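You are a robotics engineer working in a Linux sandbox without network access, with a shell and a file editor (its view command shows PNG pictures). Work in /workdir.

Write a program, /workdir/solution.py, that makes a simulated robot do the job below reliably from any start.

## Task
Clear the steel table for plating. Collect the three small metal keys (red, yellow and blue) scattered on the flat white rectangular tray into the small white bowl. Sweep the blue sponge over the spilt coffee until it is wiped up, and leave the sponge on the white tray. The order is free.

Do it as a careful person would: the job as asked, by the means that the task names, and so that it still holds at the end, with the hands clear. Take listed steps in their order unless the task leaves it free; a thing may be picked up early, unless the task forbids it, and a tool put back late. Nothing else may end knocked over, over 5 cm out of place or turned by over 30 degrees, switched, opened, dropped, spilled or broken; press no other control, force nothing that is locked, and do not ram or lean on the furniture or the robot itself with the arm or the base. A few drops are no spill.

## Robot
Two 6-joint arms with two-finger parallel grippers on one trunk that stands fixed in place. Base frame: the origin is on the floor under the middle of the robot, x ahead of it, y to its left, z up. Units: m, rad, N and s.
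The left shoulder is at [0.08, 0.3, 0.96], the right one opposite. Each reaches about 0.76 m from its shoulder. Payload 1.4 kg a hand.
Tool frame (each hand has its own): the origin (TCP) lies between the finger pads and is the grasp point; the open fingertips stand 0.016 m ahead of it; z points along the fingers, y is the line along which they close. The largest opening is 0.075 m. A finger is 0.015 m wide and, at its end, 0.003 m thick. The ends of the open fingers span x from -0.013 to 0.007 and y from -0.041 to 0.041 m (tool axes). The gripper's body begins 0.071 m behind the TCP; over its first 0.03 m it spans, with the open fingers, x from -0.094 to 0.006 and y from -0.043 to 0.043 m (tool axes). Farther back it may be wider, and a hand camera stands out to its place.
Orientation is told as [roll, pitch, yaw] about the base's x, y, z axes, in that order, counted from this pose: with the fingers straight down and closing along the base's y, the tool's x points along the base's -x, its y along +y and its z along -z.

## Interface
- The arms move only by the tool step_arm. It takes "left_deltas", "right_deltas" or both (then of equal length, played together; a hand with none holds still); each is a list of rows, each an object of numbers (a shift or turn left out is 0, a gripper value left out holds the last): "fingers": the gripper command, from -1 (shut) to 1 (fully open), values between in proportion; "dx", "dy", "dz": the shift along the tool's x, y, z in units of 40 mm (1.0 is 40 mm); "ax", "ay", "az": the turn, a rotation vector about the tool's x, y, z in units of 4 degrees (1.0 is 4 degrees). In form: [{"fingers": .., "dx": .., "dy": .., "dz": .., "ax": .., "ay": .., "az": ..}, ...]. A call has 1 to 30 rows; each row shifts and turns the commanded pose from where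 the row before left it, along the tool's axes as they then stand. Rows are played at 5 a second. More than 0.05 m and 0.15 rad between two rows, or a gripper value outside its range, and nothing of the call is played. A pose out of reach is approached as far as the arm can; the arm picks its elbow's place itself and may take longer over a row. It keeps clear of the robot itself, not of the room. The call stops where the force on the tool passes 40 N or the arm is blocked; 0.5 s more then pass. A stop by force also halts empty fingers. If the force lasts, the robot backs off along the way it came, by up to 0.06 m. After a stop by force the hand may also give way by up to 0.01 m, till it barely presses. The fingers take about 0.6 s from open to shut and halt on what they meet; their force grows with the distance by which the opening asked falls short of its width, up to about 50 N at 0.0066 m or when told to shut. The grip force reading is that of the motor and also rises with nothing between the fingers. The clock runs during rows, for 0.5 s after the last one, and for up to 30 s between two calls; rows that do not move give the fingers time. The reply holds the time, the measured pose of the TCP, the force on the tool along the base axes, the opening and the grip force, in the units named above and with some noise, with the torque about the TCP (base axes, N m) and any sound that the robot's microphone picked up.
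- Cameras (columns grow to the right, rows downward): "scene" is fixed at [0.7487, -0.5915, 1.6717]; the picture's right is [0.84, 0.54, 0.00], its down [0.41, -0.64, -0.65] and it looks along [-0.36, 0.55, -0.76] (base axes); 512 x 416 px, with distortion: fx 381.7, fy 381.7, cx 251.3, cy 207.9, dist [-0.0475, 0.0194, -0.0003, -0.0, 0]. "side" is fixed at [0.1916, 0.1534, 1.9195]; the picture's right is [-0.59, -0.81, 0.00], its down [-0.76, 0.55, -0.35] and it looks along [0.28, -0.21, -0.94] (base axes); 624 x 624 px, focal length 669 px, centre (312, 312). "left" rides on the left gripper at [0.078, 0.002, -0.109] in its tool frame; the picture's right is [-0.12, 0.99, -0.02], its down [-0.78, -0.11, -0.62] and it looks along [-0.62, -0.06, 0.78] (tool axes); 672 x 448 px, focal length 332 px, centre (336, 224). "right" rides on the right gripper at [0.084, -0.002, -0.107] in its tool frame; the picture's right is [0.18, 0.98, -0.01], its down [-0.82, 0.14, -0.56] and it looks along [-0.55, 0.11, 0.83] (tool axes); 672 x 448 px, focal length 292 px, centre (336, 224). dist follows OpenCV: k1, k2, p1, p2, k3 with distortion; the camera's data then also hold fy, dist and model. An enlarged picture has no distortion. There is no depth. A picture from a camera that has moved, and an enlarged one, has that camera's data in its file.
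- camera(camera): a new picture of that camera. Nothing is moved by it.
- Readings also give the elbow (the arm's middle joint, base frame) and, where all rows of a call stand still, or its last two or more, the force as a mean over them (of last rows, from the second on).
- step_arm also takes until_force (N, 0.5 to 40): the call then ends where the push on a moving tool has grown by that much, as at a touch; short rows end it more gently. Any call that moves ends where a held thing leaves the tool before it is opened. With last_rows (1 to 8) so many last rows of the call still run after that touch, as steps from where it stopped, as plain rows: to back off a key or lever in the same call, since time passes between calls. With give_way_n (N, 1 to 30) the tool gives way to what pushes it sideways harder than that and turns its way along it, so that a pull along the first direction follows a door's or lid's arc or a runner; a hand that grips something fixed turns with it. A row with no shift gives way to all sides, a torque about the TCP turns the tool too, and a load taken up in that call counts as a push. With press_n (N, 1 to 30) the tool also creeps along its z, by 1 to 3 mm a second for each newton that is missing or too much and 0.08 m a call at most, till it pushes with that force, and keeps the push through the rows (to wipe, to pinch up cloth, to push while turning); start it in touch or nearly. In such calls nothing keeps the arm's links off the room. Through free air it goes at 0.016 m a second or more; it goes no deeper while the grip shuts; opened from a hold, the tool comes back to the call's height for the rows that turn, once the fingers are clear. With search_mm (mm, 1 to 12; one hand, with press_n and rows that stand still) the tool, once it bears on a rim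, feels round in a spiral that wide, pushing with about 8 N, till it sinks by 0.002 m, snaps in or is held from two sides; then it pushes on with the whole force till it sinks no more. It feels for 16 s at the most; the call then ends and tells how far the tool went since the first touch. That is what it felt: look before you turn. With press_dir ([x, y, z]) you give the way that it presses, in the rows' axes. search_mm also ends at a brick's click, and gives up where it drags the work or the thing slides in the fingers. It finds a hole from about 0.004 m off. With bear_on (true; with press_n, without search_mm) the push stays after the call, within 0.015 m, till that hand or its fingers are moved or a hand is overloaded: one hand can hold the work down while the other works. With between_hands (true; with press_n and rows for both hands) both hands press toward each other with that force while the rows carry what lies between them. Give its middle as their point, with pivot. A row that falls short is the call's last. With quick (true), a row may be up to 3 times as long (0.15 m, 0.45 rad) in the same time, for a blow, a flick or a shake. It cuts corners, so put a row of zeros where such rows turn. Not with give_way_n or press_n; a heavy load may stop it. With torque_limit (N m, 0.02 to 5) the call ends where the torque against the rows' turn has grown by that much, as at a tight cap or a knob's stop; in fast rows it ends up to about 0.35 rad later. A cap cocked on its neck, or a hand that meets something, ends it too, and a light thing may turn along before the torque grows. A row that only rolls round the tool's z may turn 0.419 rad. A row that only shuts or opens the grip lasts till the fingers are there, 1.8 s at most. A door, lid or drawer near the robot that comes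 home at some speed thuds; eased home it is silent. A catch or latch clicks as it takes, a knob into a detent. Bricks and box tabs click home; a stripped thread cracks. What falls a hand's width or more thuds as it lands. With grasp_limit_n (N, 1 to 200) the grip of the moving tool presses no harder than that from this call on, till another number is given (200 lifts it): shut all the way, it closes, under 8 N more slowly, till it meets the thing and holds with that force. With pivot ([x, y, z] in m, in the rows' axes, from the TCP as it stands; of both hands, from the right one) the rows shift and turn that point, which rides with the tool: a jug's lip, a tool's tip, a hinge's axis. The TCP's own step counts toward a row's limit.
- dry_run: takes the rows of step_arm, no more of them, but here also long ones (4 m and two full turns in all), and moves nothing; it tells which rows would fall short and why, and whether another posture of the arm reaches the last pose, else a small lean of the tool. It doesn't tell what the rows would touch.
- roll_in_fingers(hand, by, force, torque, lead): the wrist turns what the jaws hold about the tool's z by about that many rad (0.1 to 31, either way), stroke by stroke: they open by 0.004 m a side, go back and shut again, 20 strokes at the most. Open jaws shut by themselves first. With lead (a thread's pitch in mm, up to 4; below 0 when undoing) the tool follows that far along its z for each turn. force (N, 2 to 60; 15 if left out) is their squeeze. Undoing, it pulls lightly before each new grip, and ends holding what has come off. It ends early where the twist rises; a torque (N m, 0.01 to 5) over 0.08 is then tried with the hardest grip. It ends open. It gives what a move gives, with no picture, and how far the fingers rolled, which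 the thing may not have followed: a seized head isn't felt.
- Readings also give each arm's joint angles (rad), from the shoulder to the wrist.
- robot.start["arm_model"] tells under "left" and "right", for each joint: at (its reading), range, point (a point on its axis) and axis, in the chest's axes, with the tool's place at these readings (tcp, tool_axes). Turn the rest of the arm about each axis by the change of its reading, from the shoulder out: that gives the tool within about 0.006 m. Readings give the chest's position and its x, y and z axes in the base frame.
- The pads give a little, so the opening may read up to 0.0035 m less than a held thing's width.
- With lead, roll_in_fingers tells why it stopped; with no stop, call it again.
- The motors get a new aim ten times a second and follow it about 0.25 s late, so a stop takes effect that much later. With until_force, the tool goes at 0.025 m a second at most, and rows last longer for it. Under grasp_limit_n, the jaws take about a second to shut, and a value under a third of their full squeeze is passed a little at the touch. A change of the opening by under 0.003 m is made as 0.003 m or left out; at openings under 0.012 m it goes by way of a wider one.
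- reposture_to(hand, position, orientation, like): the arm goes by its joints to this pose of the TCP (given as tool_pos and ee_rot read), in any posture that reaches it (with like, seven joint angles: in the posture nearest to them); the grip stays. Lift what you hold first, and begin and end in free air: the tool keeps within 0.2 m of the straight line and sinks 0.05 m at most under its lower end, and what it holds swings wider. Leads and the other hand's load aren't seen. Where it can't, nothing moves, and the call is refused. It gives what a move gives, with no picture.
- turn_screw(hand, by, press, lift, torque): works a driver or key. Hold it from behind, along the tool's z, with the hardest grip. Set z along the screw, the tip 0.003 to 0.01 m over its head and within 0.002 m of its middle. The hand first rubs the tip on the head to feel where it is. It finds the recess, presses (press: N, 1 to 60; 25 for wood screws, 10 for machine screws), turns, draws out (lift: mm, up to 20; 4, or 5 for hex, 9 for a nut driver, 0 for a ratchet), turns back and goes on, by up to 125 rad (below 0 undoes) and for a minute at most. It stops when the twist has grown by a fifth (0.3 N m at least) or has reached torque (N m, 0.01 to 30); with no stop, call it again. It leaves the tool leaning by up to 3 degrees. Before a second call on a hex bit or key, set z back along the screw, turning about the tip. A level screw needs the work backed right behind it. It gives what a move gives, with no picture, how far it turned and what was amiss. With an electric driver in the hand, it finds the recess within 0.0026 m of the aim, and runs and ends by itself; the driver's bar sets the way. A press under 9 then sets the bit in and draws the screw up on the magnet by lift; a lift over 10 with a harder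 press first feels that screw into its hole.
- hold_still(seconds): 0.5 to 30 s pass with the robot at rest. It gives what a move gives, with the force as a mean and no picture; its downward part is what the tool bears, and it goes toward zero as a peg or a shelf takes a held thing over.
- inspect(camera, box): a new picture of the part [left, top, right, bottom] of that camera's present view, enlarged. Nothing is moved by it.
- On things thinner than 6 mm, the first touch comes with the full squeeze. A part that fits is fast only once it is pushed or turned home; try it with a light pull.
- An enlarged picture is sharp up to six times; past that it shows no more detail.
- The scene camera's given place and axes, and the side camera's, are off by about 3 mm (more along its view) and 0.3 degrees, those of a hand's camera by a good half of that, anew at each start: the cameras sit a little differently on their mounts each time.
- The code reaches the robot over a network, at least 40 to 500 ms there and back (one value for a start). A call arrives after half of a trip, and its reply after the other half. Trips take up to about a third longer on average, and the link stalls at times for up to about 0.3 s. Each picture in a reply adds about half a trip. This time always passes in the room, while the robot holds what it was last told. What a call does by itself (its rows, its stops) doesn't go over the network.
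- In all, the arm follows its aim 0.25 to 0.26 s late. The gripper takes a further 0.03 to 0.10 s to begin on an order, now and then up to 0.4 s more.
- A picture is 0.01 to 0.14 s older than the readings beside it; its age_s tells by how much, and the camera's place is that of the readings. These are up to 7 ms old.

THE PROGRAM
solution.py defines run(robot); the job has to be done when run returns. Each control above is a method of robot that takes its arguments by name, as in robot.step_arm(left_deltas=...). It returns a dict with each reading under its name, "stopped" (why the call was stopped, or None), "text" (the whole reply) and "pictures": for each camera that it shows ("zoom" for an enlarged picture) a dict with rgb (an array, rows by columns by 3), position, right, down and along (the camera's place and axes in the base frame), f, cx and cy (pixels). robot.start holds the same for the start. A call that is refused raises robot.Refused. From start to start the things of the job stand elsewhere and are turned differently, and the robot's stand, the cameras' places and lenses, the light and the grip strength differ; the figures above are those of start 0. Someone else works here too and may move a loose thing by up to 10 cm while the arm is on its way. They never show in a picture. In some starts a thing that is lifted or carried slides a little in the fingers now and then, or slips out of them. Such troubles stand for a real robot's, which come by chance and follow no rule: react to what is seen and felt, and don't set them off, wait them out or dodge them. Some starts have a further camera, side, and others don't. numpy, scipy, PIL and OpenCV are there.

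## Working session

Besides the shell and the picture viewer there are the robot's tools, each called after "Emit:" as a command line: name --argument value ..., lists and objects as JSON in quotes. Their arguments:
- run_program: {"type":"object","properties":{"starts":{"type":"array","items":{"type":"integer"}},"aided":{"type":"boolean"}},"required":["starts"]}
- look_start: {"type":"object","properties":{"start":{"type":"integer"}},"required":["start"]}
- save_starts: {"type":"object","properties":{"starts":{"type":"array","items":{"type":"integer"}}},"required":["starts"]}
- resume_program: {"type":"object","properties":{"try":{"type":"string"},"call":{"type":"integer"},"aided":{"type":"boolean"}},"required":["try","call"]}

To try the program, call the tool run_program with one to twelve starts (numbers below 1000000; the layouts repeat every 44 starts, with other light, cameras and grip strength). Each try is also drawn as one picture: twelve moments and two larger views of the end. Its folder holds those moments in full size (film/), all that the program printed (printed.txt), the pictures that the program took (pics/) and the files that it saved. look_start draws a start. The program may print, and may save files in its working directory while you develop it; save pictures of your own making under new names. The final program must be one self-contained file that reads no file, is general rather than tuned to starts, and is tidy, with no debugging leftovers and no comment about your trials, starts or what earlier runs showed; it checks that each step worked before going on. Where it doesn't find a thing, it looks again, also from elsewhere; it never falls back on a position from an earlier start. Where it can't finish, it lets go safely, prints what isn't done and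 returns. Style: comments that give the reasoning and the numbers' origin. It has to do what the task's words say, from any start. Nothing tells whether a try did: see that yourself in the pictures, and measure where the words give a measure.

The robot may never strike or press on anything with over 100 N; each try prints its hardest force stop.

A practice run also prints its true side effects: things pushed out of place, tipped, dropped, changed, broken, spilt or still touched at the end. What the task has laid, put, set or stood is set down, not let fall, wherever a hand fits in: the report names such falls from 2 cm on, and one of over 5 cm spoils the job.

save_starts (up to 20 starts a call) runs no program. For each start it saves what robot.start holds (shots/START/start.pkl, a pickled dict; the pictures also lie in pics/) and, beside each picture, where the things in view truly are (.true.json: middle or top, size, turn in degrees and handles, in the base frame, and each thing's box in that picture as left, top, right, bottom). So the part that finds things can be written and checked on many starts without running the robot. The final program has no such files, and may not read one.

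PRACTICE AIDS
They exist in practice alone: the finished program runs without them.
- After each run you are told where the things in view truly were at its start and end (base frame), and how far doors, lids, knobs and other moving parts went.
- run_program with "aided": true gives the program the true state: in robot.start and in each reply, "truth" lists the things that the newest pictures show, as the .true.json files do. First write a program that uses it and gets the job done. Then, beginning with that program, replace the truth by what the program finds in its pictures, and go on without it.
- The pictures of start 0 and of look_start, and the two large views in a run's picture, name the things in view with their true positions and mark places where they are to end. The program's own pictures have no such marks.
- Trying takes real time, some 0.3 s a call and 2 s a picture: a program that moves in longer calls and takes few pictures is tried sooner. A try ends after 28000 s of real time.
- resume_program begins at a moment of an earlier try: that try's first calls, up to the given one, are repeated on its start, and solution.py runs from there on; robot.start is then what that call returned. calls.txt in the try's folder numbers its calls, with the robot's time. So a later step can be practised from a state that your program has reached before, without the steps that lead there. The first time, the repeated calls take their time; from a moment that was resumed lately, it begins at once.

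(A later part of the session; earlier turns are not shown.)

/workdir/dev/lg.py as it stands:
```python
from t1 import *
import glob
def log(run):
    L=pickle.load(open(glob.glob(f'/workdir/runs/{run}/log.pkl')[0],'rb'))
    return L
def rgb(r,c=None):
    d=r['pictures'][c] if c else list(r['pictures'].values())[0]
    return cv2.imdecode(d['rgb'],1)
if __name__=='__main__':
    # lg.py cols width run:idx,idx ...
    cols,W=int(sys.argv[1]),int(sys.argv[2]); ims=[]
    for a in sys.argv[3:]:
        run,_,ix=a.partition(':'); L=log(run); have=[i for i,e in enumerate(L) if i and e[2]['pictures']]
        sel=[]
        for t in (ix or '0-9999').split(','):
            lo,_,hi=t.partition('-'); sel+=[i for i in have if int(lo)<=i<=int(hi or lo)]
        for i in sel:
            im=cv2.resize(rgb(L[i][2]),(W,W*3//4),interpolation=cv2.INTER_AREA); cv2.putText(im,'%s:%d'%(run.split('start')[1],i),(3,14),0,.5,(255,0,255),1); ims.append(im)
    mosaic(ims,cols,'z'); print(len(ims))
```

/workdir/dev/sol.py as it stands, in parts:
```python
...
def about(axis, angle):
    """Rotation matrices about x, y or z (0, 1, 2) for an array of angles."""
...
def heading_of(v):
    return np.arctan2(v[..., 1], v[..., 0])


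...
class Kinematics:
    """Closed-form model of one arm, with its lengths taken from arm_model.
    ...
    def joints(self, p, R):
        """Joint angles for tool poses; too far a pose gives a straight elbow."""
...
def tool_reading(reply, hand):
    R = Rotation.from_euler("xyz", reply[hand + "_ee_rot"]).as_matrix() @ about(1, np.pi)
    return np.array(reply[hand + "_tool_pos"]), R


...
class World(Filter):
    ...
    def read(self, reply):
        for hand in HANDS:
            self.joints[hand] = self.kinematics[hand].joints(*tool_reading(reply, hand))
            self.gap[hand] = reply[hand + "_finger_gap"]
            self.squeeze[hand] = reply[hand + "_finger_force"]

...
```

```bash
cd /workdir/dev; cat > t13.py <<'E'
from lg import *
for s in (70,60,45,55,65):
    run=f'012_start{s}'; L=log(run); tr=open(f'../runs/{run}/trace.txt').read().split('\n')
    T=[l for l in tr if 'touch' in l][:2]
    for l in T:
        i=int(l.split()[0]); h='left' if l.split()[3]=='l' else 'right'; print(s,l[:90])
        K=Kinematics(L[0][2],h); p0,R0=tool_reading(L[i][2],h); t0=p0+R0[:,2]*.016; a=about(2,heading_of(p0-K.foot))
        p,R=tool_reading(L[i+1][2],h); print('     tip moved (out,side,up)',(p+R[:,2]*.016-t0)@a*1e3,'dq',np.degrees(K.joints(p,R)-K.joints(p0,R0)),'F',np.array(L[i][2][h+'_ft_force'])@a,np.array(L[i+1][2][h+'_ft_force'])@a)
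E
python t13.py; grep -B8 "missed" ../runs/012_start52/trace.txt ../runs/012_start65/trace.txt -h | cut -c1-100
```

```text
70 22   touch 1.5 r r 0.706 tilt 54 lag [ 0.5 -0.2  4.5] low 15.4 gap 0.0 F 45
     tip moved (out,side,up) [-37.1   7.7  -9.8] dq [  0.6 -11.8  25.0 -13.4   0.1  -0.3] F [15.2 -0.5  0.1] [ 7.7 -1.1 -0.3]
70 35   touch 1.0 l r 0.691 tilt 50 lag [ 0.1 -0.4  4.0] low 14.6 gap 0.0 F 43
     tip moved (out,side,up) [-16.6 -10.5  -3.9] dq [ -1.2  -7.9  17.8 -12.0  -1.2  -1.2] F [ 1.8 -0.2  2.0] [7.5 0.0 1.2]
60 25   touch -1.0 l r 0.720 tilt 52 lag [ 3.0 -1.4  2.0] low 12.9 gap 0.0 F 44
     tip moved (out,side,up) [-40.0   6.8  -9.8] dq [  0.7 -14.6  31.5 -18.0   0.6   0.2] F [ 9.0 -0.4  2.8] [ 7.0 -0.4  0.3]
60 39   touch 2.8 r r 0.687 tilt 53 lag [ 0.8  2.6 11.4] low 16.8 gap 0.0 F 40
     tip moved (out,side,up) [-48.0 -12.7 -11.9] dq [ -0.9 -13.5  28.3 -14.6  -0.3  -0.8] F [3.3 0.5 1.1] [ 6.6  0.8 -0.5]
45 26   touch -0.8 l r 0.709 tilt 51 lag [ 3.2 -2.9  2.2] low 13.0 gap 0.0 F 40
     tip moved (out,side,up) [-12.0  19.1  -0.7] dq [  2.1  -7.7  16.5 -10.6   1.9   1.2] F [ 8.4 -0.3  1.9] [ 7.9 -0.4  2.2]
45 39   touch -1.2 l r 0.653 tilt 45 lag [ 2.5 -1.0  1.8] low 12.5 gap 0.0 F 40
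     tip moved (out,side,up) [-54.7  15.7  -9.9] dq [  2.3 -15.7  31.5 -16.4   1.5   1.1] F [6.4 0.8 0.9] [ 5.6 -0.6  0.5]
55 22   touch -0.4 l r 0.694 tilt 48 lag [1.1 0.1 8.9] low 13.4 gap 0.0 F 46
     tip moved (out,side,up) [-26.9  -0.2 -12.6] dq [ -0.0  -8.3  18.8 -10.4  -0.1  -0.2] F [-9.3  0.1  0.1] [7.8 0.5 0.2]
55 35   touch -0.1 r r 0.661 tilt 40 lag [0.2 0.2 2.9] low 13.6 gap 0.0 F 41
     tip moved (out,side,up) [-33.3   1.8  -1.0] dq [  0.5 -11.4  22.6 -12.9   0.5  -0.0] F [ 8.1 -0.6  0.0] [ 7.4 -0.5 -0.2]
65 23   touch -4.6 l r 0.682 tilt 46 lag [ 2.6  0.1 -1.6] low 9.2 gap 0.0 F 44
     tip moved (out,side,up) [ 3.2 14.3 -0.6] dq [ 1.4 -0.5  2.1 -3.2  1.0  0.6] F [ 1.3  1.7 -0.1] [2.9 0.6 0.3]
65 36   touch 0.0 r r 0.651 tilt 39 lag [ 0.8 -0.4  3.0] low 12.4 gap 0.0 F 40
     tip moved (out,side,up) [-40.2   8.5   0.3] dq [  0.5 -14.2  27.1 -15.1   0.2   0.8] F [ 5.2 -0.1  1.4] [-0.3 -1.6  0.3]
127    find left red key 0.91 [ 1.3 -1.3  0.3]
127    find left yellow key 0.89 [ 39.2 -16.7  -0.1]
127    put yellow key [669.9   6.9 873.3] MOVED 43
127    find left tray 0.79 [ 3.9  1.8 -0.1]
132   settled l r 0.624 tilt 43 lag [ 1.0 -0.4  6.0] low 27.6 gap 26.6 F 0
132 approach left blue key cost 6.9 ('blue key', 16) 0.027
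134   touch 1.9 l r 0.625 tilt 44 lag [ 1.7 -0.5  8.9] low 5.5 gap 26.6 F 0
135   set_gap l r 0.627 tilt 44 lag [ 1.8 -1.0  5.8] low 8.9 gap 0.0 F 44
135 PRINT Setback: the fingers missed the blue key.
--
149    find right yellow key 0.93 [1.9 0.4 0.3]
149    find right red key 0.83 [ 0.6 -1.0  0.2]
149    find right blue key 0.85 [1.3 0.4 0.1]
149    find right tray 1.00 [-0.7 -0.9  0.1]
152   settled r r 0.588 tilt 38 lag [0.4 0.0 1.4] low 23.6 gap 65.1 F 0
152 approach right yellow key cost 4.2 ('yellow key', 12) 0.065
155   touch 4.1 r r 0.600 tilt 41 lag [10.6  3.9 20.1] low 8.7 gap 65.1 F 0
156   set_gap r r 0.603 tilt 42 lag [2.6 2.0 5.4] low 8.5 gap 0.0 F 43
156 PRINT Setback: the fingers missed the yellow key.
```

```bash
cd /workdir; ls; ls dev src; wc -l src/*; cat dev/mk.sh dev/build.sh
```

```text
__pycache__
dev
pics
runs
shots
solution.py
src
start0
view
dev:
build.sh
common.py
draw.py
e1.py
e_common.py
ed.py
exp_grip.py
exp_wipe.py
explib.py
fake.py
ff.sh
fit0.pkl
fit0.py
fit1.py
g.py
harness.py
kin.py
lg.py
mk.sh
per0.py
replay.py
sol.py
t1.py
t10.py
t11.py
t12.py
t13.py
t2.py
t3.py
t4.py
t5.py
t6.py
t8.py
t9.py
tr.sh
trace.py

src:
p1_arm.py
p2_vision.py
p3_world.py
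p4_motion.py
p5_eyes.py
p6_plan.py
p7_job.py
  130 src/p1_arm.py
  415 src/p2_vision.py
  264 src/p3_world.py
  185 src/p4_motion.py
   75 src/p5_eyes.py
  198 src/p6_plan.py
  443 src/p7_job.py
 1710 total
#!/bin/bash
cd /workdir; cat src/p*.py > dev/sol.py
#!/bin/bash
cd /workdir; dev/mk.sh; cat dev/sol.py dev/harness.py "$@" > solution.py
python -c "import runpy; runpy.run_path('solution.py')['instrument'](None); print('built')"; python -m pyflakes solution.py 2>/dev/null
```

```bash
cd /workdir; cat src/p1_*.py src/p4_*.py
```

```text
import functools
import itertools

import cv2
import numpy as np
from scipy.spatial.transform import Rotation

UP = np.array([0.0, 0.0, 1.0])
HANDS = ("left", "right")
rad = np.radians


class Trouble(Exception):
    """A step did not work; the text says which."""


# ---------------------------------------------------------------- geometry

def unit(v):
    v = np.asarray(v, float)
    return v / np.maximum(np.linalg.norm(v, axis=-1, keepdims=True), 1e-12)


def length(v):
    return np.linalg.norm(v, axis=-1)


def wrap(angle, period=2 * np.pi):
    return (angle + period / 2) % period - period / 2


def turn(vector):
    return Rotation.from_rotvec(vector).as_matrix()


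def turn_vector(matrix):
    return Rotation.from_matrix(matrix).as_rotvec()


def about(axis, angle):
    """Rotation matrices about x, y or z (0, 1, 2) for an array of angles."""
    angle = np.asarray(angle, float)
    i, j = (axis + 1) % 3, (axis + 2) % 3
    m = np.zeros(angle.shape + (3, 3))
    m[..., axis, axis] = 1
    m[..., i, i] = m[..., j, j] = np.cos(angle)
    m[..., j, i] = np.sin(angle)
    m[..., i, j] = -np.sin(angle)
    return m


def level(angle):
    """Horizontal unit vectors at these headings."""
    return about(2, angle)[..., 0]


def heading_of(v):
    return np.arctan2(v[..., 1], v[..., 0])


def attitude(heading, tilt, lean=0.0):
    """Tool axes with the fingers tilted from straight down toward a heading.

    The closing line lies across the heading, and `lean` off the horizontal.
    """
    return about(2, heading) @ about(0, lean) @ about(1, np.pi - np.asarray(tilt))


def placed(points, p, R):
    """Points of a body at one pose or at an array of poses."""
    return np.asarray(p)[..., None, :] + points @ np.swapaxes(R, -1, -2)


def combinations(*values):
    return [a.ravel() for a in np.meshgrid(*values, indexing="ij")]


class Kinematics:
    """Closed-form model of one arm, with its lengths taken from arm_model.

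    The arm is a vertical turning joint, three parallel pitch joints, a wrist
    yaw and a roll. Its angles are counted here from the upright, stretched arm.
    """

    def __init__(self, start, hand):
        model, chest = start["arm_model"][hand], np.array(start["chest position"])
        real = [i for i, (low, high) in enumerate(model["range"]) if high > low]
        point, axis = np.array(model["point"])[real] + chest, np.array(model["axis"])[real]
        tcp, R = np.array(model["tcp"]) + chest, np.array(model["tool_axes"]).T
        z = R[:, 2]
        wrist = point[5] + z * ((point[4] - point[5]) @ z)
        self.foot = np.array([point[0, 0], point[0, 1], point[1, 2]])
        self.offset = length(point[1, :2] - point[0, :2])
        self.links = length(np.diff([point[1], point[2], point[3], wrist], axis=0))
        self.wrist = R.T @ (wrist - tcp)
        sense = np.sign([axis[0, 2], 1, 1, 1, axis[4] @ np.cross(axis[1], z), axis[5] @ z])
        ends = (np.array(model["range"])[real].T - np.array(model["at"])[real]) * sense
        ends += self.joints(tcp, R)
        self.low, self.high = ends.min(0) + 0.01, ends.max(0) - 0.01
        self.low[2] = 0.2  # the elbow stays bent, 3 mm short of the stretched arm

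    def joints(self, p, R):
        """Joint angles for tool poses; too far a pose gives a straight elbow."""
        upper, fore, last = self.links
        w = p + R @ self.wrist - self.foot
        swing = heading_of(w)
        local = about(2, -swing) @ R
        pitch = np.arctan2(local[..., 0, 2], local[..., 2, 2]) % (2 * np.pi)
        yaw = -np.arcsin(np.clip(local[..., 1, 2], -1, 1))
        roll = np.arctan2(local[..., 1, 0], local[..., 1, 1])
        out = length(w[..., :2]) - self.offset - last * np.sin(pitch)
        up = w[..., 2] - last * np.cos(pitch)
        span = np.hypot(out, up)
        elbow = np.arccos(np.clip((span**2 - upper**2 - fore**2) / (2 * upper * fore), -1, 1))
        shoulder = np.arctan2(out, up) - np.arctan2(fore * np.sin(elbow),
                                                    upper + fore * np.cos(elbow))
        return np.stack([swing, shoulder, elbow, pitch - shoulder - elbow, yaw, roll], -1)

    def chain(self, q):
        """The places of the shoulder, the elbow and the two joints of the wrist."""
        pitch = np.cumsum(q[..., :4] * [0, 1, 1, 1], -1)
        links = np.r_[0, self.links]
        out = self.offset + np.cumsum(np.sin(pitch) * links, -1)
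        up = np.cumsum(np.cos(pitch) * links, -1)
        return self.foot + level(q[..., :1]) * out[..., None] + UP * up[..., None]

    def pose(self, q):
        R = (about(2, q[..., 0]) @ about(1, q[..., 1:4].sum(-1))
             @ about(0, q[..., 4]) @ about(2, q[..., 5]))
        return self.chain(q)[..., 3, :] - R @ self.wrist, R


# -------------------------------------------------------------------- moving

OPEN = 0.075
# Hand and load cross the table this high: over the bowl and the stacked plates
# (65 mm), with room for the arm's sag.
CROSSING = 0.08
FAST, SLOW = 0.028, 0.008  # metres a row
# Friction stops the tool up to this far short of its goal. The soft arm presses with
# about 0.7 N for each millimetre more that it is sent into something.
FRICTION = 0.008


class Arm:
    """Drives one arm along paths of motor angles, which it sends as rows of step_arm."""

    def __init__(self, robot, world, hand):
        self.robot, self.world, self.hand = robot, world, hand
        self.kinematics = world.kinematics[hand]
        self.gap, self.goal, self.trim = world.gap[hand], world.joints[hand], np.zeros(6)
        self.command = self.kinematics.pose(self.goal)
        self.source = None  # the motor angles at which it picked up its load
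        # At home the hand is drawn in and up from where it began, clear of the table.
        swing = self.goal[0]
        self.home = self.kinematics.joints(self.kinematics.foot + 0.24 * level(swing) + 0.06 * UP,
                                           attitude(swing, rad(10)))

    def pose(self, q=None):
        return self.world.tool(self.hand, q)

    def radial(self, p):
        """The distance and the heading of a place from this arm's foot."""
        d = p - self.kinematics.foot
        return length(d[..., :2]), heading_of(d)

    def tilt_for(self, p):
        """The least tilt of the hand with which it reaches a place."""
        tilts = rad(np.arange(0, 76))
        reached = self.world.motors(self.hand, p, attitude(self.radial(p)[1], tilts))[1]
        return tilts[reached].min(initial=tilts[-1])

    def holds(self):
        """Whether the load is still there: the fingers squeeze, yet aren't shut."""
        return (self.hand in self.world.load and self.world.gap[self.hand] > 0.002
                and self.world.squeeze[self.hand] > 2.5)

    def row(self, q, gap):
        pose = self.kinematics.pose(q)
        shift, R = within(self.command, pose)
        self.command = pose
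        values = [*(shift / 0.04), *(turn_vector(R) / rad(4)), np.clip(2 * gap / OPEN - 1, -1, 1)]
        return dict(zip(("dx", "dy", "dz", "ax", "ay", "az", "fingers"),
                        np.round(values, 7).tolist()))

    def play(self, path, gaps):
        """One row for each set of motor angles; any stop but a false alarm is a Trouble."""
        path = np.clip(path, self.kinematics.low, self.kinematics.high)
        self.world.reset((self.hand, "play"), 0.8 * self.world[self.hand, "play"], PLAY)
        done = 0
        while done < len(path):
            part = path[done:done + 30]
            rows = [self.row(q, gap) for q, gap in zip(part, gaps[done:])]
            reply = self.robot.step_arm(**{self.hand + "_deltas": rows})
            self.world.read(reply)
            why = reply["stopped"] or "".join(name for name in reply if "out of reach" in name)
            if not why:
                done += len(part)
                continue
            # After a stop the robot takes the measured pose as the commanded one.
            here = self.world.joints[self.hand]
            self.command = self.kinematics.pose(here)
            if "left the tool" not in why or not self.holds():
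                self.goal, self.trim = here, np.zeros(6)
                raise Trouble(f"the {self.hand} arm {why}")
            # A sponge that gives in the grip is taken for lost.
            done += max(length(part - here).argmin(), 1)

    def go(self, *goals, pace=FAST, rest=1):
        """Move through sets of motor angles, then `rest` rows for the arm to catch up."""
        path = []
        for goal in goals:
            way = length(difference(self.pose(goal), self.pose(self.goal)).reshape(2, 3))
            # A turn counts by how far it swings the wrist, 0.25 m from the TCP.
            count = int(max(way[0], 0.25 * way[1], 0.2 * np.abs(goal - self.goal).max()) / pace)
            path += list(np.linspace(self.goal, goal, count + 2)[1:] + self.trim)
            self.goal = goal
        path += path[-1:] * rest
        self.play(path, [self.gap] * len(path))

    def set_gap(self, gap):
        """Work the fingers by 8 mm a row: at full speed they flick light things away."""
        now, self.gap = self.world.gap[self.hand], min(gap, OPEN)
        gaps = np.linspace(now, self.gap, int(abs(self.gap - now) / 0.008) + 2)[1:]
        self.play([self.goal + self.trim] * len(gaps), gaps)

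    def lag(self):
        """From the goal to where the TCP has got."""
        return self.pose()[0] - self.pose(self.goal)[0]

    def settle(self, across=0.0015, height=0.005, tries=4):
        """Friction leaves the joints short of their goal: aim past it by what is missing."""
        for _ in range(tries):
            if length(self.lag()[:2]) < across and abs(self.lag()[2]) < height:
                break
            self.trim = np.clip(self.trim + self.goal - self.world.joints[self.hand], -0.04, 0.04)
            self.go(self.goal, rest=0)

    def touch_down(self, goal):
        """Sink until something bears the hand, and tell how far over the goal that is."""
        depth, height = 0.003, np.inf
        for _ in range(3):
            self.go(self.raised(goal, -depth), pace=SLOW)
            before, height = height, self.pose()[0][2] - self.pose(goal)[0][2]
            if height < 0.0015 or height > before - 0.001:
                break
            depth = min(depth + height + 0.002, 2 * FRICTION)
        return height

    def ease(self):
        """After a touch, take back most of the push."""
        here = self.world.joints[self.hand]
        self.goal, self.trim = here, 0.35 * (self.goal + self.trim - here)

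    def raised(self, q, height):
        """The TCP straight up by `height`; a stretched arm has to tilt the hand for that."""
        p, R = self.pose(q)
        R = turn(np.outer(rad(np.arange(0, 30, 0.5)), np.cross(level(q[0]), UP))) @ R
        options, reached = self.world.motors(self.hand, p + UP * height, R, 0.02)
        by_shoulder = q - np.eye(6)[1] * height / self.radial(p)[0]
        return options[reached][0] if reached.any() else by_shoulder

    def lowest(self, q=None):
        """The height over the table of the lowest point of the hand and its load."""
        points = self.world.hand_parts(self.hand, self.world.gap[self.hand])
        if self.hand in self.world.load:
            name, grip = self.world.load[self.hand]
            points.append(placed(SHAPES[name].points, *grip))
        return placed(np.vstack(points), *self.pose(q))[:, 2].min() - self.world.table

    def above(self, q, height=CROSSING):
        for _ in range(3):
            missing = height - self.lowest(q)
            if missing < 0.002:
                break
            q = self.raised(q, missing)
        return q

    def between(self, low, high):
        """Motor angles every 25 mm on the straight way up from one set toward another."""
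        rise = self.pose(high)[0][2] - self.pose(low)[0][2]
        return [self.raised(low, h) for h in np.arange(0.025, rise - 0.01, 0.025)]

    def lift(self, height=CROSSING, pace=FAST):
        top = self.above(self.goal, height)
        self.go(*self.between(self.goal, top), top, pace=pace)

    def lower(self, goal, pace=FAST):
        self.go(*self.between(goal, self.goal)[::-1], goal, pace=pace)

    def travel(self, goal, height=CROSSING):
        """Up, across and, if the goal lies lower, down to it."""
        count = int(np.abs(goal - self.goal).max() / 0.2) + 2
        across = [self.above(q, height) for q in np.linspace(self.goal, goal, count)]
        self.goal, self.trim = self.goal + self.trim, np.zeros(6)
        self.go(*self.between(self.goal, across[0]), *across,
                *self.between(goal, across[-1])[::-1], goal)

    def go_home(self):
        """Out of the way. A load could slip out, so it is kept over the table."""
        if self.holds():
            self.travel(self.above(self.source))
        elif self.goal is not self.home:
            self.travel(self.home)

    def view_of(self, p):
        """Motor angles at which the hand's camera looks down on a place, past the fingers."""
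        heading = self.radial(p)[1]
        for short in np.arange(0.06, 0.6, 0.01):
            tcp = np.r_[(p - short * level(heading))[:2], self.world.table + 0.11]
            tilt = max(self.tilt_for(tcp), rad(12))
            if tilt < rad(35):
                break
        q, reached = self.world.motors(self.hand, tcp, attitude(heading, tilt))
        return q if reached else self.home
```

```bash
cd /workdir; cat src/p6_*.py
```

```text
# ------------------------------------------------------------------ planning

# The middle of the pads at the height of a key, in tool axes.
PAD = np.array([-0.001, 0, 0.013])
# Ways to take a key, each also mirrored: a cost, the middle of the grip, the closing
# line's angle to the blade in degrees, and the width that the open fingers must clear.
# Across the head is best. Askew, corner to corner, lengthwise or by the blade serve
# where the rim or a neighbour is near, or the stretched arm can't turn its hand.
KEY_GRIPS = [(0.0, (0, 0), 90, 0.028), (0.2, (0.01, 0), 90, 0.028), (0.3, (-0.01, 0), 90, 0.028),
             (0.3, (0, 0), 78, 0.032), (0.7, (0, 0), 66, 0.038), (1.4, (0, 0), 56, 0.045),
             (1.8, (0, 0), 32, 0.052), (2.0, (0.038, 0), 90, 0.013), (2.6, (0, 0.006), 18, 0.051),
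             (2.8, (0.04, 0), 70, 0.02), (3.0, (0.052, 0), 90, 0.013), (4.0, (0, 0.012), 0, 0.045)]
KEY_GRIPS = [(cost, np.array([x, side * y, 0]), side * rad(angle), width)
             for cost, (x, y), angle, width in KEY_GRIPS for side in (1, -1)[:1 + (angle != 90)]]
# The room that is needed and the room that is ample: the fingertips land within 2 mm
# of their aim, the bulk of the hand within 6 mm.
TIP_ROOM, BULK_ROOM = (0.002, 0.007), (0.006, 0.025)


def toll(room, needed, ample):
    return np.where(room < needed, np.inf, 4 * ramp(room, ample, needed)**2)


class Choice:
    """The cheapest of the tool poses offered to it that the arm reaches without a bump."""

    def __init__(self, arm, touched):
        self.arm, self.world, self.touched = arm, arm.world, touched
        self.cost, self.pose, self.gap, self.label = np.inf, None, None, None

    def offer(self, p, R, cost, gap, load=None, label=None, further=lambda some: 0):
        """`load` holds points, in tool axes, that must keep clear like the fingertips.

        The poses are examined from the cheapest on, and only while they can still win;
        `further` gives more costs for those with the given indices.
        """
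        q, reached = self.world.motors(self.arm.hand, p, R)
        # A wrist near its middle and an elbow not stretched leave room to correct.
        cost = (cost + 0.3 * q[:, 4]**2 + 0.25 * q[:, 5]**2 + ramp(q[:, 2], 0.5, 0.25)
                + self.lowness(p, R, gap))
        order = np.flatnonzero(reached)[np.argsort(cost[reached])][:4000]
        for first in range(0, len(order), 40):
            some = order[first:first + 40]
            if cost[some[0]] >= self.cost:
                break
            total = cost[some] + self.crowding(p[some], R[some], gap, load) + further(some)
            if total.min() < self.cost:
                best = some[total.argmin()]
                self.cost, self.pose = total.min(), (p[best], R[best])
                self.gap, self.label = gap, label
        return self

    def lowness(self, p, R, gap):
        """The cost of the hand's body or camera coming near the table."""
        corners = np.vstack(self.world.hand_parts(self.arm.hand, gap)[4:])
        height = p[:, 2] + (R[:, 2] @ corners.T).min(1) - self.world.table
        return toll(height, *BULK_ROOM) + ramp(height, CROSSING, 0)

    def crowding(self, p, R, gap, load=None):
        """The cost of the hand or its load coming near other things."""
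        parts = self.world.hand_parts(self.arm.hand, gap)
        fine = [filled(part, 0.007) for part in parts[:2]] + ([] if load is None else [load])
        fine += [filled(part, 0.014) for part in parts[2:4]]
        bulk = [filled(part, 0.025) for part in parts[4:]]
        return sum(toll(self.world.clearance(placed(np.vstack(points), p, R), self.touched), *room)
                   for points, room in ((fine, TIP_ROOM), (bulk, BULK_ROOM)))

    def motors(self):
        if self.pose is None:
            raise Trouble(f"the {self.arm.hand} hand has no free pose for the {self.touched}")
        return self.world.motors(self.arm.hand, *self.pose)[0]


def standing_on(spots, hands):
    """The places of the TCP at which the pads are over these spots and the tips touch them."""
    lowest = placed(finger(1, 0, [0]) - PAD, np.zeros(3), hands)[..., 2:].min(-2)
    return spots - hands @ PAD - UP * lowest


def key_grasp(arm, key, tilt, failures):
    """The best grasp of a key, with the fingertips on the floor that it lies on."""
    choice = Choice(arm, key)
    p, R = arm.world.pose(key)
    for index, (cost, middle, angle, width) in enumerate(KEY_GRIPS):
        side, tilts = combinations([-1, 1], rad(np.arange(5, 53, 2.5)))
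        hands = attitude(heading_of(R[:, 0]) + angle + side * np.pi / 2, tilts)
        places = standing_on(arm.world.floor(p + R @ middle), hands)
        cost = cost + 1.5 * failures.count((key, index)) + ((tilts - tilt) / rad(25))**2
        for margin, risk in ((0.007, 0.0), (0.004, 1.0)):
            # Nothing else may stand where the fingertips close.
            swept = np.vstack([filled(finger(side, width + margin * k, [0, 1]), 0.007)
                               for side in (-1, 1) for k in (-1, 0.5)])
            choice.offer(places, hands, cost + risk, width + 2 * margin, swept, (key, index))
    return choice


def taking_cost(arm, key, spots, yaws):
    """Roughly what key_grasp would cost with the key at each of these places; 12 at most."""
    choice, costs = Choice(arm, key), []
    out, tilts = arm.radial(spots)[1], rad(np.arange(20, 48, 2.5))
    for cost, middle, angle, width in KEY_GRIPS:
        if not middle.any():
            heading = out + wrap(yaws + angle + np.pi / 2 - out, np.pi)
            hands = attitude(heading[:, None], tilts)
            # 5 mm of reach are kept in hand, as the key won't come to lie just there.
            places = standing_on((spots + 0.005 * level(out))[:, None], hands)
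            reached = arm.world.motors(arm.hand, places, hands)[1]
            hands = attitude(heading, tilts[reached.argmax(1)])
            grasps = standing_on(spots, hands), hands, width + 0.014
            cost += choice.lowness(*grasps) + choice.crowding(*grasps)
            costs.append(np.where(reached.any(1), cost, np.inf))
    return np.minimum(np.min(costs, 0), 12)


def remoteness(arm, spots):
    """The cost of a place's distance: from 0.55 m on, the hand can turn less and less."""
    return 22 * ramp(arm.radial(spots)[0], 0.55, 0.75)**2


def key_press(arm, key):
    """The shut fingertips on top of a key's head.

    Rolled so that its camera clears the table, the hand reaches 6 cm farther than to grasp.
    """
    p, R = arm.world.pose(key)
    out = arm.radial(p)[1]
    short, heading, tilt, roll = combinations([0, 0.006], rad([-20, 0, 20]),
                                              rad(np.arange(10, 61, 2)), rad([-90, -70, 0, 70, 90]))
    hands = attitude(out + heading, tilt) @ about(2, roll)
    places = standing_on(p + R[:, 2] * HEAD[2] - level(out) * short[:, None], hands)
    return Choice(arm, key).offer(places, hands, short / 0.002 + (tilt / rad(40))**2, 0.0)


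def key_drag(arm, key, press):
    """Where to the pressing hand slides a key, clear of all else, so that it can be grasped."""
    world, (p, R) = arm.world, arm.world.upright(key)
    heading, far = combinations(rad(np.arange(0, 360, 15)), np.arange(0.02, 0.101, 0.01))
    shifts = level(heading) * far[:, None]
    spots, outline = world.floor(p) + shifts, placed(SHAPES[key].points, world.floor(p), R)
    room = np.min([world.clearance(outline + share * shifts[:, None], key)
                   for share in (0.5, 0.75, 1)], 0)
    cost = np.where(room < 0.003, np.inf, far / 0.04 + remoteness(arm, spots))
    return Choice(arm, key).offer(
        press[0] + shifts, np.tile(press[1], (len(far), 1, 1)), cost, 0.0,
        further=lambda some: taking_cost(arm, key, spots[some], world[key][5]))


def sponge_grasp(arm, tilt):
    """Across the sponge's width, with the fingertips 10 mm over its underside."""
    p, R = arm.world.pose("sponge")
    side, tilts, back = combinations([0, np.pi], rad(np.arange(15, 51, 2.5)), [0, 0.012, 0.024])
    heading = heading_of(R[:, 0]) + side
    hands = attitude(heading, tilts)
    places = p + UP * 0.015 - level(heading) * back[:, None] - hands @ PAD * UP
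    # A grip 4 mm behind the middle carries the sponge as far as a degree more of tilt.
    cost = ((tilts + rad(back / 0.004) - tilt) / rad(6))**2 + (back / 0.016)**2
    return Choice(arm, "sponge").offer(places, hands, cost, OPEN)


def bowl_release(arm, key, grip, gap, pile):
    """The key as low, central and level in the bowl as reach and room allow."""
    bowl = arm.world.place("bowl")
    out = arm.radial(bowl)[1]
    heading, tilt, lean, short, rise = combinations(
        rad(np.arange(-60, 61, 20)), rad(np.r_[5:55:5, 55:71:3]), rad(np.arange(-60, 61, 15)),
        np.arange(-0.016, 0.033, 0.008), [0, 0.005, 0.01, 0.016, 0.022, 0.028])
    hands = attitude(out + heading, tilt, lean)
    # A level key fits from 22 mm up, and each key in the bowl adds its thickness. From
    # 55 mm, the most that is allowed, its middle sinks by 45 mm to the bowl's floor.
    height = np.minimum(0.028 + 0.007 * pile + rise, 0.055)
    middle = grip[0] + grip[1] @ KEY_MIDDLE
    places = bowl + UP * height[:, None] - level(out) * short[:, None] - hands @ middle
    slant = np.arccos(np.clip((hands @ grip[1])[:, 2, 2], -1, 1))
    cost = (rise / 0.003 + 5 * ramp(height, 0.045, 0.055) + (short / 0.014)**2
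            + (slant / rad(22))**2)
    # The key's ends may just touch the bowl, so it counts as a tenth smaller.
    load = placed(KEY_MIDDLE + 0.9 * (SHAPES[key].points - KEY_MIDDLE), *grip)
    return Choice(arm, key).offer(places, hands, cost, gap, load)


def tray_release(arm, name, grip, gap, taker=None):
    """A thing flat on the tray: near its middle, or where the arm `taker` gets at it well."""
    world, shape = arm.world, SHAPES[name]
    x, y, yaw, pitch = combinations(np.arange(-0.07, 0.071, 0.01), np.arange(-0.1, 0.101, 0.01),
                                    rad(np.arange(0, 360, 15)), rad([0, 8]))
    spots = placed(np.stack([x, y, 0 * x + TRAY_FLOOR], 1), *world.pose("tray"))
    hands = about(2, yaw) @ grip[1].T @ about(1, -pitch)
    corners = np.vstack([c + r * np.sign(c - c.mean(0)) for c, r in shape.parts])
    outline = placed(corners, spots, hands @ grip[1])
    spots[:, 2] += spots[:, 2] - outline[..., 2].min(1)
    room = -world.beyond("tray", outline).max(1)
    cost = toll(room, 0.008, 0.03) + pitch / rad(4)
    cost += remoteness(taker, spots) if taker else np.hypot(x, y) / 0.05
    return Choice(arm, name).offer(
        spots - hands @ grip[0], hands, cost, gap, placed(shape.points, *grip),
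        further=lambda some: taking_cost(taker, name, spots[some], yaw[some]) if taker else 0)
```

```bash
cd /workdir; cat src/p7_*.py
```

```text
# ------------------------------------------------------------------- the job

SPONGE_GAP = 0.04  # squeezes the sponge with 7 to 10 N


class Job:
    """Keys first, so that the tray is free for the sponge afterwards."""

    def __init__(self, robot):
        self.troubles = (Trouble, robot.Refused)
        self.world = World(robot.start)
        self.arms = {hand: Arm(robot, self.world, hand) for hand in HANDS}
        self.eyes = Eyes(robot, self.world, self.arms)
        self.collected, self.given_up = set(), set()
        self.shifted, self.failures = [], []  # keys laid or dragged elsewhere; grips that failed
        self.early_views, self.stain, self.coffee = [], None, None
        self.wiped = self.sponge_left = False

    def use(self, arm):
        """One arm works at a time; the other waits at home."""
        for other in self.arms.values():
            if other is not arm:
                other.go_home()
        return arm

    def attempt(self, step):
        try:
            step()
        except self.troubles as trouble:
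            print(f"Setback: {trouble}.")
            self.clear_hands()

    def persist(self, step, done, tries):
        for _ in range(tries):
            if not done():
                self.attempt(step)
        return done()

    def clear_hands(self):
        """Set down what a hand still holds, open it and take it home."""
        for arm in sorted(self.arms.values(), key=lambda arm: arm.goal is arm.home):
            for step in (self.set_on_tray, self.put_back, self.withdraw, self.withdraw):
                try:
                    if arm.holds() or step == self.withdraw:
                        step(arm)
                except self.troubles as trouble:
                    print(f"While clearing the hands: {trouble}.")

    def withdraw(self, arm):
        if self.world.load.pop(arm.hand, None):
            arm.set_gap(self.world.gap[arm.hand] + 0.03)
        arm.go_home()

    # -- finding

    def survey(self):
        world, eyes = self.world, self.eyes
        middle = np.array([0.35, 0, world.table])  # of what the arms reach
        if "tray" not in world.standing:
            # The tray is faint in a whole picture, so a key leads to it.
            key = next((key for key in KEYS[::-1] if eyes.hunt(key, middle, 0.7)), None)
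            if not (key and eyes.hunt("tray", world.place(key), 0.15)
                    or eyes.hunt("tray", middle, 0.6)):
                raise Trouble("the tray isn't to be seen")
            world.standing.discard(key)
        tray = world.place("tray")
        for picture in eyes.enlarged(tray, 0.16):
            for key in KEYS:
                if key not in world.standing:
                    world.put(key, tray, 0)
                world.see(picture, key, 0.16)
        if "bowl" not in world.standing:
            eyes.hunt("bowl", tray, 0.45)
        if "sponge" in world.standing or eyes.hunt("sponge", middle, 0.75):
            # The coffee is pictured now, before anything can come to cover it.
            self.early_views = list(eyes.enlarged(world.place("sponge"), 0.2))

    def need(self, name):
        """Make sure of a thing's place, hunting for it if it has gone from there."""
        if name in self.world.standing and self.eyes.check(name):
            return
        if not self.eyes.hunt(name, self.world.place("tray"), 0.55):
            raise Trouble(f"the {name} isn't to be seen")

    def locate_keys(self, keys):
        """Find out for each key whether it is in the bowl, lies elsewhere, or is lost."""
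        world, eyes = self.world, self.eyes
        self.use(None)
        self.need("bowl")
        pictures = list(eyes.enlarged(world.place("bowl"), 0.1))
        for key in keys:
            inside = any(eyes.in_bowl(key, picture) for picture in pictures)
            if not inside and eyes.hunt(key, world.place("tray"), 0.55):
                inside = world.beyond("bowl", world.place(key)) < -0.02
            elif key in self.collected:
                inside = True  # it was seen there, and the later keys may cover it
            elif not inside:
                arm = self.nearest(world.place("bowl"))
                arm.travel(arm.view_of(world.place("bowl")))
                inside = eyes.in_bowl(key, eyes.take(arm.hand))
            self.collected.discard(key)
            if inside:
                self.collected.add(key)
                world.standing.discard(key)
            elif key not in world.standing:
                self.given_up.add(key)

    def nearest(self, p):
        return min(self.arms.values(), key=lambda arm: arm.radial(p)[0])

    # -- picking up and setting down

    def approach(self, arm, name, plan, hover):
        """Bring the hand to `hover` over its grasp of a thing, by its own camera.

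        The thing may be moved at any time, so the last picture is taken from just
        above it and has to agree with the plan. Gives the plan and the grasp's angles.
        """
        world = self.world

        def look():
            near = [other for other in (*KEYS, "tray", "bowl") if other in world.standing - {name}
                    and length(world.place(other) - world.place(name)) < 0.2]
            if name not in self.eyes.look(arm.hand, name, *near) and not self.eyes.check(name):
                world.standing.discard(name)
                raise Trouble(f"the {name} is not where it was")

        arm.gap = max(arm.gap, 0.04)  # shut fingers hide what lies ahead
        arm.travel(arm.view_of(world.place(name)))
        # Without this a thing moved meanwhile would be taken for an error of the arm.
        self.eyes.check(name)
        look()
        for _ in range(4):
            choice = plan()
            goal, grasp = choice.motors(), within(world.upright(name), choice.pose)
            arm.gap = max(choice.gap, 0.02)
            arm.travel(arm.raised(goal, hover))
            look()
            aim = carried(world.upright(name), grasp)
            goal, reached = world.motors(arm.hand, *aim, spare=0.0)
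            shift, twist = length(difference(aim, choice.pose).reshape(2, 3))
            if reached and shift < 0.012 and twist < rad(10):
                arm.gap = choice.gap
                arm.go(arm.raised(goal, hover - 0.004), pace=SLOW, rest=0)
                arm.settle()
                return choice, goal
        raise Trouble(f"the hand doesn't get over the {name}")

    def grip(self, arm, name, gap):
        world = self.world
        world.load[arm.hand] = name, within(arm.pose(), world.pose(name))
        world.standing.discard(name)
        arm.source = world.joints[arm.hand]
        arm.set_gap(gap)
        if not arm.holds():
            raise Trouble(f"the fingers missed the {name}")

    def check_load(self, arm):
        if not arm.holds():
            raise Trouble(f"the {self.world.load[arm.hand][0]} has slipped out")

    def release_gap(self, arm):
        sponge = self.world.load[arm.hand][0] == "sponge"
        return OPEN if sponge else self.world.gap[arm.hand] + 0.012

    def let_go(self, arm):
        self.check_load(arm)
        arm.ease()
        arm.set_gap(self.release_gap(arm))
        name, grip = self.world.load.pop(arm.hand)
        p, R = carried(arm.pose(), grip)
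        self.world.put(name, p, heading_of(R[:, 0]))
        arm.lift(pace=2 * SLOW)

    def carry_over(self, arm, target, plan):
        """Carry the load over its place in the bowl or on the tray, until that stays put."""
        for _ in range(5):
            before = self.world.place(target)
            arm.travel(arm.above(plan().motors()))
            self.check_load(arm)
            if not (self.eyes.look(arm.hand, target) or self.eyes.check(target)):
                arm.go_home()
                self.need(target)
                arm.travel(arm.above(plan().motors()))
            if length(self.world.place(target) - before) < 0.012:
                return plan().motors()
        raise Trouble(f"the {target} keeps moving")

    def set_on_tray(self, arm, taker=None):
        name, grip = self.world.load[arm.hand]
        plan = functools.partial(tray_release, arm, name, grip, self.release_gap(arm), taker)
        self.set_down(arm, self.carry_over(arm, "tray", plan))

    def put_back(self, arm):
        self.set_down(arm, arm.source)

    def set_down(self, arm, goal):
        name = self.world.load[arm.hand][0]
        arm.travel(arm.raised(goal, 0.015))
        arm.touch_down(goal)
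        self.let_go(arm)
        if not self.eyes.look(arm.hand, name):
            self.eyes.check(name)

    # -- keys

    def keys_left(self):
        return [key for key in KEYS if key not in self.collected | self.given_up]

    def move_a_key(self):
        unknown = [key for key in self.keys_left() if key not in self.world.standing]
        if unknown or "bowl" not in self.world.standing:
            self.locate_keys(unknown)
        options = [option for key in self.keys_left() for arm in self.arms.values()
                   for option in self.ways_to_move(arm, key)]
        cost, action = min(options, key=lambda option: option[0], default=(np.inf, None))
        if cost == np.inf:
            self.given_up.update(self.keys_left())
        else:
            action()

    def ways_to_move(self, arm, key):
        """What an arm can do with a key, as pairs of a cost and an action.

        It can put the key into the bowl, or lay it where the arm nearer to the bowl gets
        it. As a last resort it drags a key that is too far or too hemmed in for a grasp.
        """
        bowl, pile = self.world.place("bowl"), len(self.collected)
        again = 12 * self.shifted.count(key)
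        for last in {arm.hand, self.nearest(bowl).hand}:
            taker = None if last == arm.hand else self.arms[last]
            # The key is to stay about level, so the grasp has the tilt that its goal calls for.
            tilt = rad(42) if taker else np.clip(arm.tilt_for(bowl), *rad([20, 40]))
            plan = functools.partial(key_grasp, arm, key, tilt, self.failures)
            grasp = plan()
            if grasp.pose:
                grip = within(grasp.pose, self.world.upright(key))
                cost = 0.4 * bowl_release(self.arms[last], key, grip, grasp.gap, pile).cost
                if taker:
                    cost = (min(cost, 8) + 2 + again
                            + tray_release(arm, key, grip, grasp.gap, taker).cost)
                yield grasp.cost + cost, functools.partial(self.carry_key, arm, key, plan, taker)
        yield key_press(arm, key).cost + 25 + again, functools.partial(self.drag_key, arm, key)

    def carry_key(self, arm, key, plan, taker):
        choice, goal = self.approach(self.use(arm), key, plan, 0.022)
        self.failures.append(choice.label)
        self.pick_key(arm, key, choice, goal)
        if taker:
            self.shifted.append(key)
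            self.set_on_tray(arm, taker)
        else:
            self.put_in_bowl(arm, key)
        self.failures.pop()

    def pick_key(self, arm, key, choice, goal):
        world = self.world
        # A rim or a key's head would stop the fingers 7 mm or more over the floor.
        if arm.touch_down(goal) > 0.0055:
            raise Trouble(f"a finger came down on something beside the {key}")
        arm.ease()
        self.grip(arm, key, 0.0)
        _, middle, angle, width = KEY_GRIPS[choice.label[1]]
        if world.gap[arm.hand] < 0.5 * min(width, HEAD[1]) - 0.004:
            arm.set_gap(choice.gap)
            raise Trouble(f"the fingers hold something too thin for the {key}")
        if world.gap[arm.hand] < HEAD[1] + 0.003:
            # Taken askew, the key has turned square to the fingers.
            p, R = world.load[arm.hand][1]
            square = R @ about(2, wrap(angle - np.pi / 2, np.pi))
            world.load[arm.hand] = key, (p + (R - square) @ middle, square)
        arm.go(arm.raised(arm.goal, 0.025), pace=SLOW, rest=0)
        self.check_load(arm)

    def put_in_bowl(self, arm, key):
        world, eyes = self.world, self.eyes
        plan = functools.partial(bowl_release, arm, *world.load[arm.hand], self.release_gap(arm),
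                                 len(self.collected))
        goal = self.carry_over(arm, "bowl", plan)
        arm.go(arm.above(goal), rest=0)
        arm.lower(goal, 1.5 * SLOW)
        arm.settle(0.006, 0.004, tries=1)
        self.let_go(arm)
        near = eyes.take(arm.hand)
        world.see(near, "bowl")
        pictures = itertools.chain([near], eyes.enlarged(world.place("bowl"), 0.1))
        if any(eyes.in_bowl(key, world.aim(picture)) for picture in pictures):
            self.collected.add(key)

    def drag_key(self, arm, key):
        world = self.world
        self.shifted.append(key)
        goal = self.approach(self.use(arm), key, functools.partial(key_press, arm, key), 0.022)[1]
        end = key_drag(arm, key, arm.pose(goal)).motors()
        # Beside the key the fingertips would sink 9 mm deeper, and drag the tray instead.
        if abs(arm.touch_down(goal)) > 0.005:
            raise Trouble(f"the fingertips didn't land on the {key}")
        arm.go(*[arm.raised(q, -1.5 * FRICTION) for q in np.linspace(goal, end, 5)], pace=SLOW)
        arm.ease()
        arm.lift(pace=2 * SLOW)
        arm.go_home()
        self.eyes.check("tray")
        if not self.eyes.check(key):
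            world.standing.discard(key)

    # -- coffee

    def find_coffee(self, arm):
        """The largest brown patch near the sponge that the hand's camera confirms."""
        world = self.world

        def candidates(picture, centre, radius):
            if picture.camera not in HANDS:
                picture.p, picture.R = world.camera_pose(picture.camera)
            found = [stain for stain in stains(picture, np.r_[centre[:2], world.table], radius)
                     if all(world.beyond(name, stain.mean(0)) > 0
                            for name in world.standing & {"tray", "bowl"})]
            return sorted(found, key=len, reverse=True)

        arm.travel(arm.view_of(world.place("sponge")))
        self.eyes.check("sponge")
        near = self.eyes.take(arm.hand)
        world.see(near, "sponge")
        for picture in itertools.chain(self.early_views, [near], self.eyes.overviews()):
            for stain in candidates(picture, world.place("sponge"), 0.35)[:2]:
                self.use(arm).travel(arm.view_of(stain.mean(0)))
                for again in candidates(self.eyes.take(arm.hand), stain.mean(0), 0.09):
                    if length(again.mean(0) - stain.mean(0)) < 0.035:
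                        return np.vstack([stain, again])
                if length(stain.mean(0) - world.place("sponge")) < 0.1:
                    return stain  # the sponge has been laid on it
        raise Trouble("the coffee isn't to be seen")

    def sponge_plan(self, arm):
        """The sponge stays flat, so its grasp has the tilt for the farthest place it goes to."""
        places = [(self.world.place("tray"), -0.03)]
        if not self.wiped:
            places.append((self.coffee.mean(0), 0.03))
        tilt = max(arm.tilt_for(p + farther * level(arm.radial(p)[1]) + 0.03 * UP)
                   for p, farther in places)
        return sponge_grasp(arm, np.clip(tilt + rad(3), *rad([25, 60])))

    def pick_sponge(self, arm):
        goal = self.approach(arm, "sponge", functools.partial(self.sponge_plan, arm), 0.038)[1]
        arm.lower(goal, SLOW)
        arm.settle(0.004, 0.003, tries=1)
        if arm.lag()[2] > 0.008:
            raise Trouble("a finger came down on the sponge")
        self.grip(arm, "sponge", SPONGE_GAP)

    def scrub(self, arm):
        """Sweep the sponge over the coffee in ovals, pressing with a few newtons."""
        world, grip = self.world, self.world.load[arm.hand][1]
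        centre = np.r_[(self.coffee.min(0) + self.coffee.max(0))[:2] / 2, world.table]
        axes = about(2, arm.radial(centre)[1])
        hand = about(2, -heading_of(grip[1].T[:, 2])) @ axes @ grip[1].T
        # Each point of the sweep is moved to the nearest one in reach and clear of the tray.
        x, y = combinations(*[np.arange(-0.06, 0.061, 0.004)] * 2)
        spots = placed(np.stack([x, y, 0 * x], 1), centre, axes)
        outline = placed(SHAPES["sponge"].points[::6], spots, hand @ grip[1])
        pressed = spots - UP * (FRICTION + 0.006) - hand @ grip[0]
        q, free = world.motors(arm.hand, pressed, hand, 0.03)
        free &= world.clearance(outline, "sponge") > 0.01
        if not free.any():
            raise Trouble("the coffee is out of reach")
        angle = np.arange(0, 2.51, 1 / 14) * 2 * np.pi
        size = np.minimum(angle / np.pi, 1)
        # Each sweep takes up most of what is left, so several leave no film.
        for way in (1, -1, 1, -1, 1):
            path = [q[free][np.hypot(x[free] - 0.03 * u, y[free] - 0.04 * v).argmin()]
                    for u, v in zip(size * np.cos(angle), way * size * np.sin(angle))]
            arm.travel(arm.raised(path[0], 0.03), 0.03)
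            self.check_load(arm)
            arm.go(path[0], pace=SLOW, rest=0)
            arm.go(*path, pace=0.025, rest=0)
        arm.lift(pace=2 * SLOW)
        self.check_load(arm)

    def coffee_left(self, arm):
        """What is still seen of the coffee; two cameras must agree, as one may see a reflection."""
        centre = self.stain.mean(0)
        pictures = list(self.eyes.enlarged(centre, 0.1))
        arm.travel(arm.view_of(centre))
        left = [traces(picture, self.stain) for picture in (*pictures, self.eyes.take(arm.hand))]
        left = sorted((points for points in left if points is not None), key=len)
        if not left:
            raise Trouble("the wiped place isn't to be seen")
        return left[-2:][0]

    def wipe(self):
        world = self.world
        self.use(None)
        self.need("sponge")
        self.need("tray")
        if self.stain is None:
            self.stain = self.coffee = self.find_coffee(self.nearest(world.place("sponge")))
        arm = self.nearest(self.stain.mean(0))
        if self.wiped:
            arm = min(self.arms.values(), key=lambda arm: self.sponge_plan(arm).cost)
        self.sponge_left = False
        self.pick_sponge(self.use(arm))
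        if not self.wiped:
            self.scrub(arm)
        self.set_on_tray(arm)
        self.check_sponge()
        if not self.wiped:
            self.coffee = self.coffee_left(arm)
            self.wiped = not len(self.coffee)

    def check_sponge(self):
        self.use(None)
        self.need("sponge")
        self.eyes.check("tray")
        outline = placed(SHAPES["sponge"].points, *self.world.pose("sponge"))
        self.sponge_left = self.world.beyond("tray", outline).max() < 0

    # -- the whole

    def review(self):
        """With the hands clear: is everything still as it was left?"""
        self.given_up.clear()
        self.locate_keys(KEYS)
        self.check_sponge()

    def undone(self):
        return ([f"the {key} is not in the bowl" for key in KEYS if key not in self.collected]
                + ["the coffee is not wiped up"] * (not self.wiped)
                + ["the sponge is not on the tray"] * (not self.sponge_left))

    def do(self):
        for _ in range(2):
            if self.undone() and self.persist(self.survey, lambda: "tray" in self.world.standing, 2):
                self.persist(self.move_a_key, lambda: not self.keys_left(), 14)
                self.persist(self.wipe, lambda: self.wiped and self.sponge_left, 4)
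                self.attempt(self.review)
        self.clear_hands()
        print("Not done: " + "; ".join(self.undone()) + "." if self.undone() else "Done.")


def run(robot):
    Job(robot).do()
```

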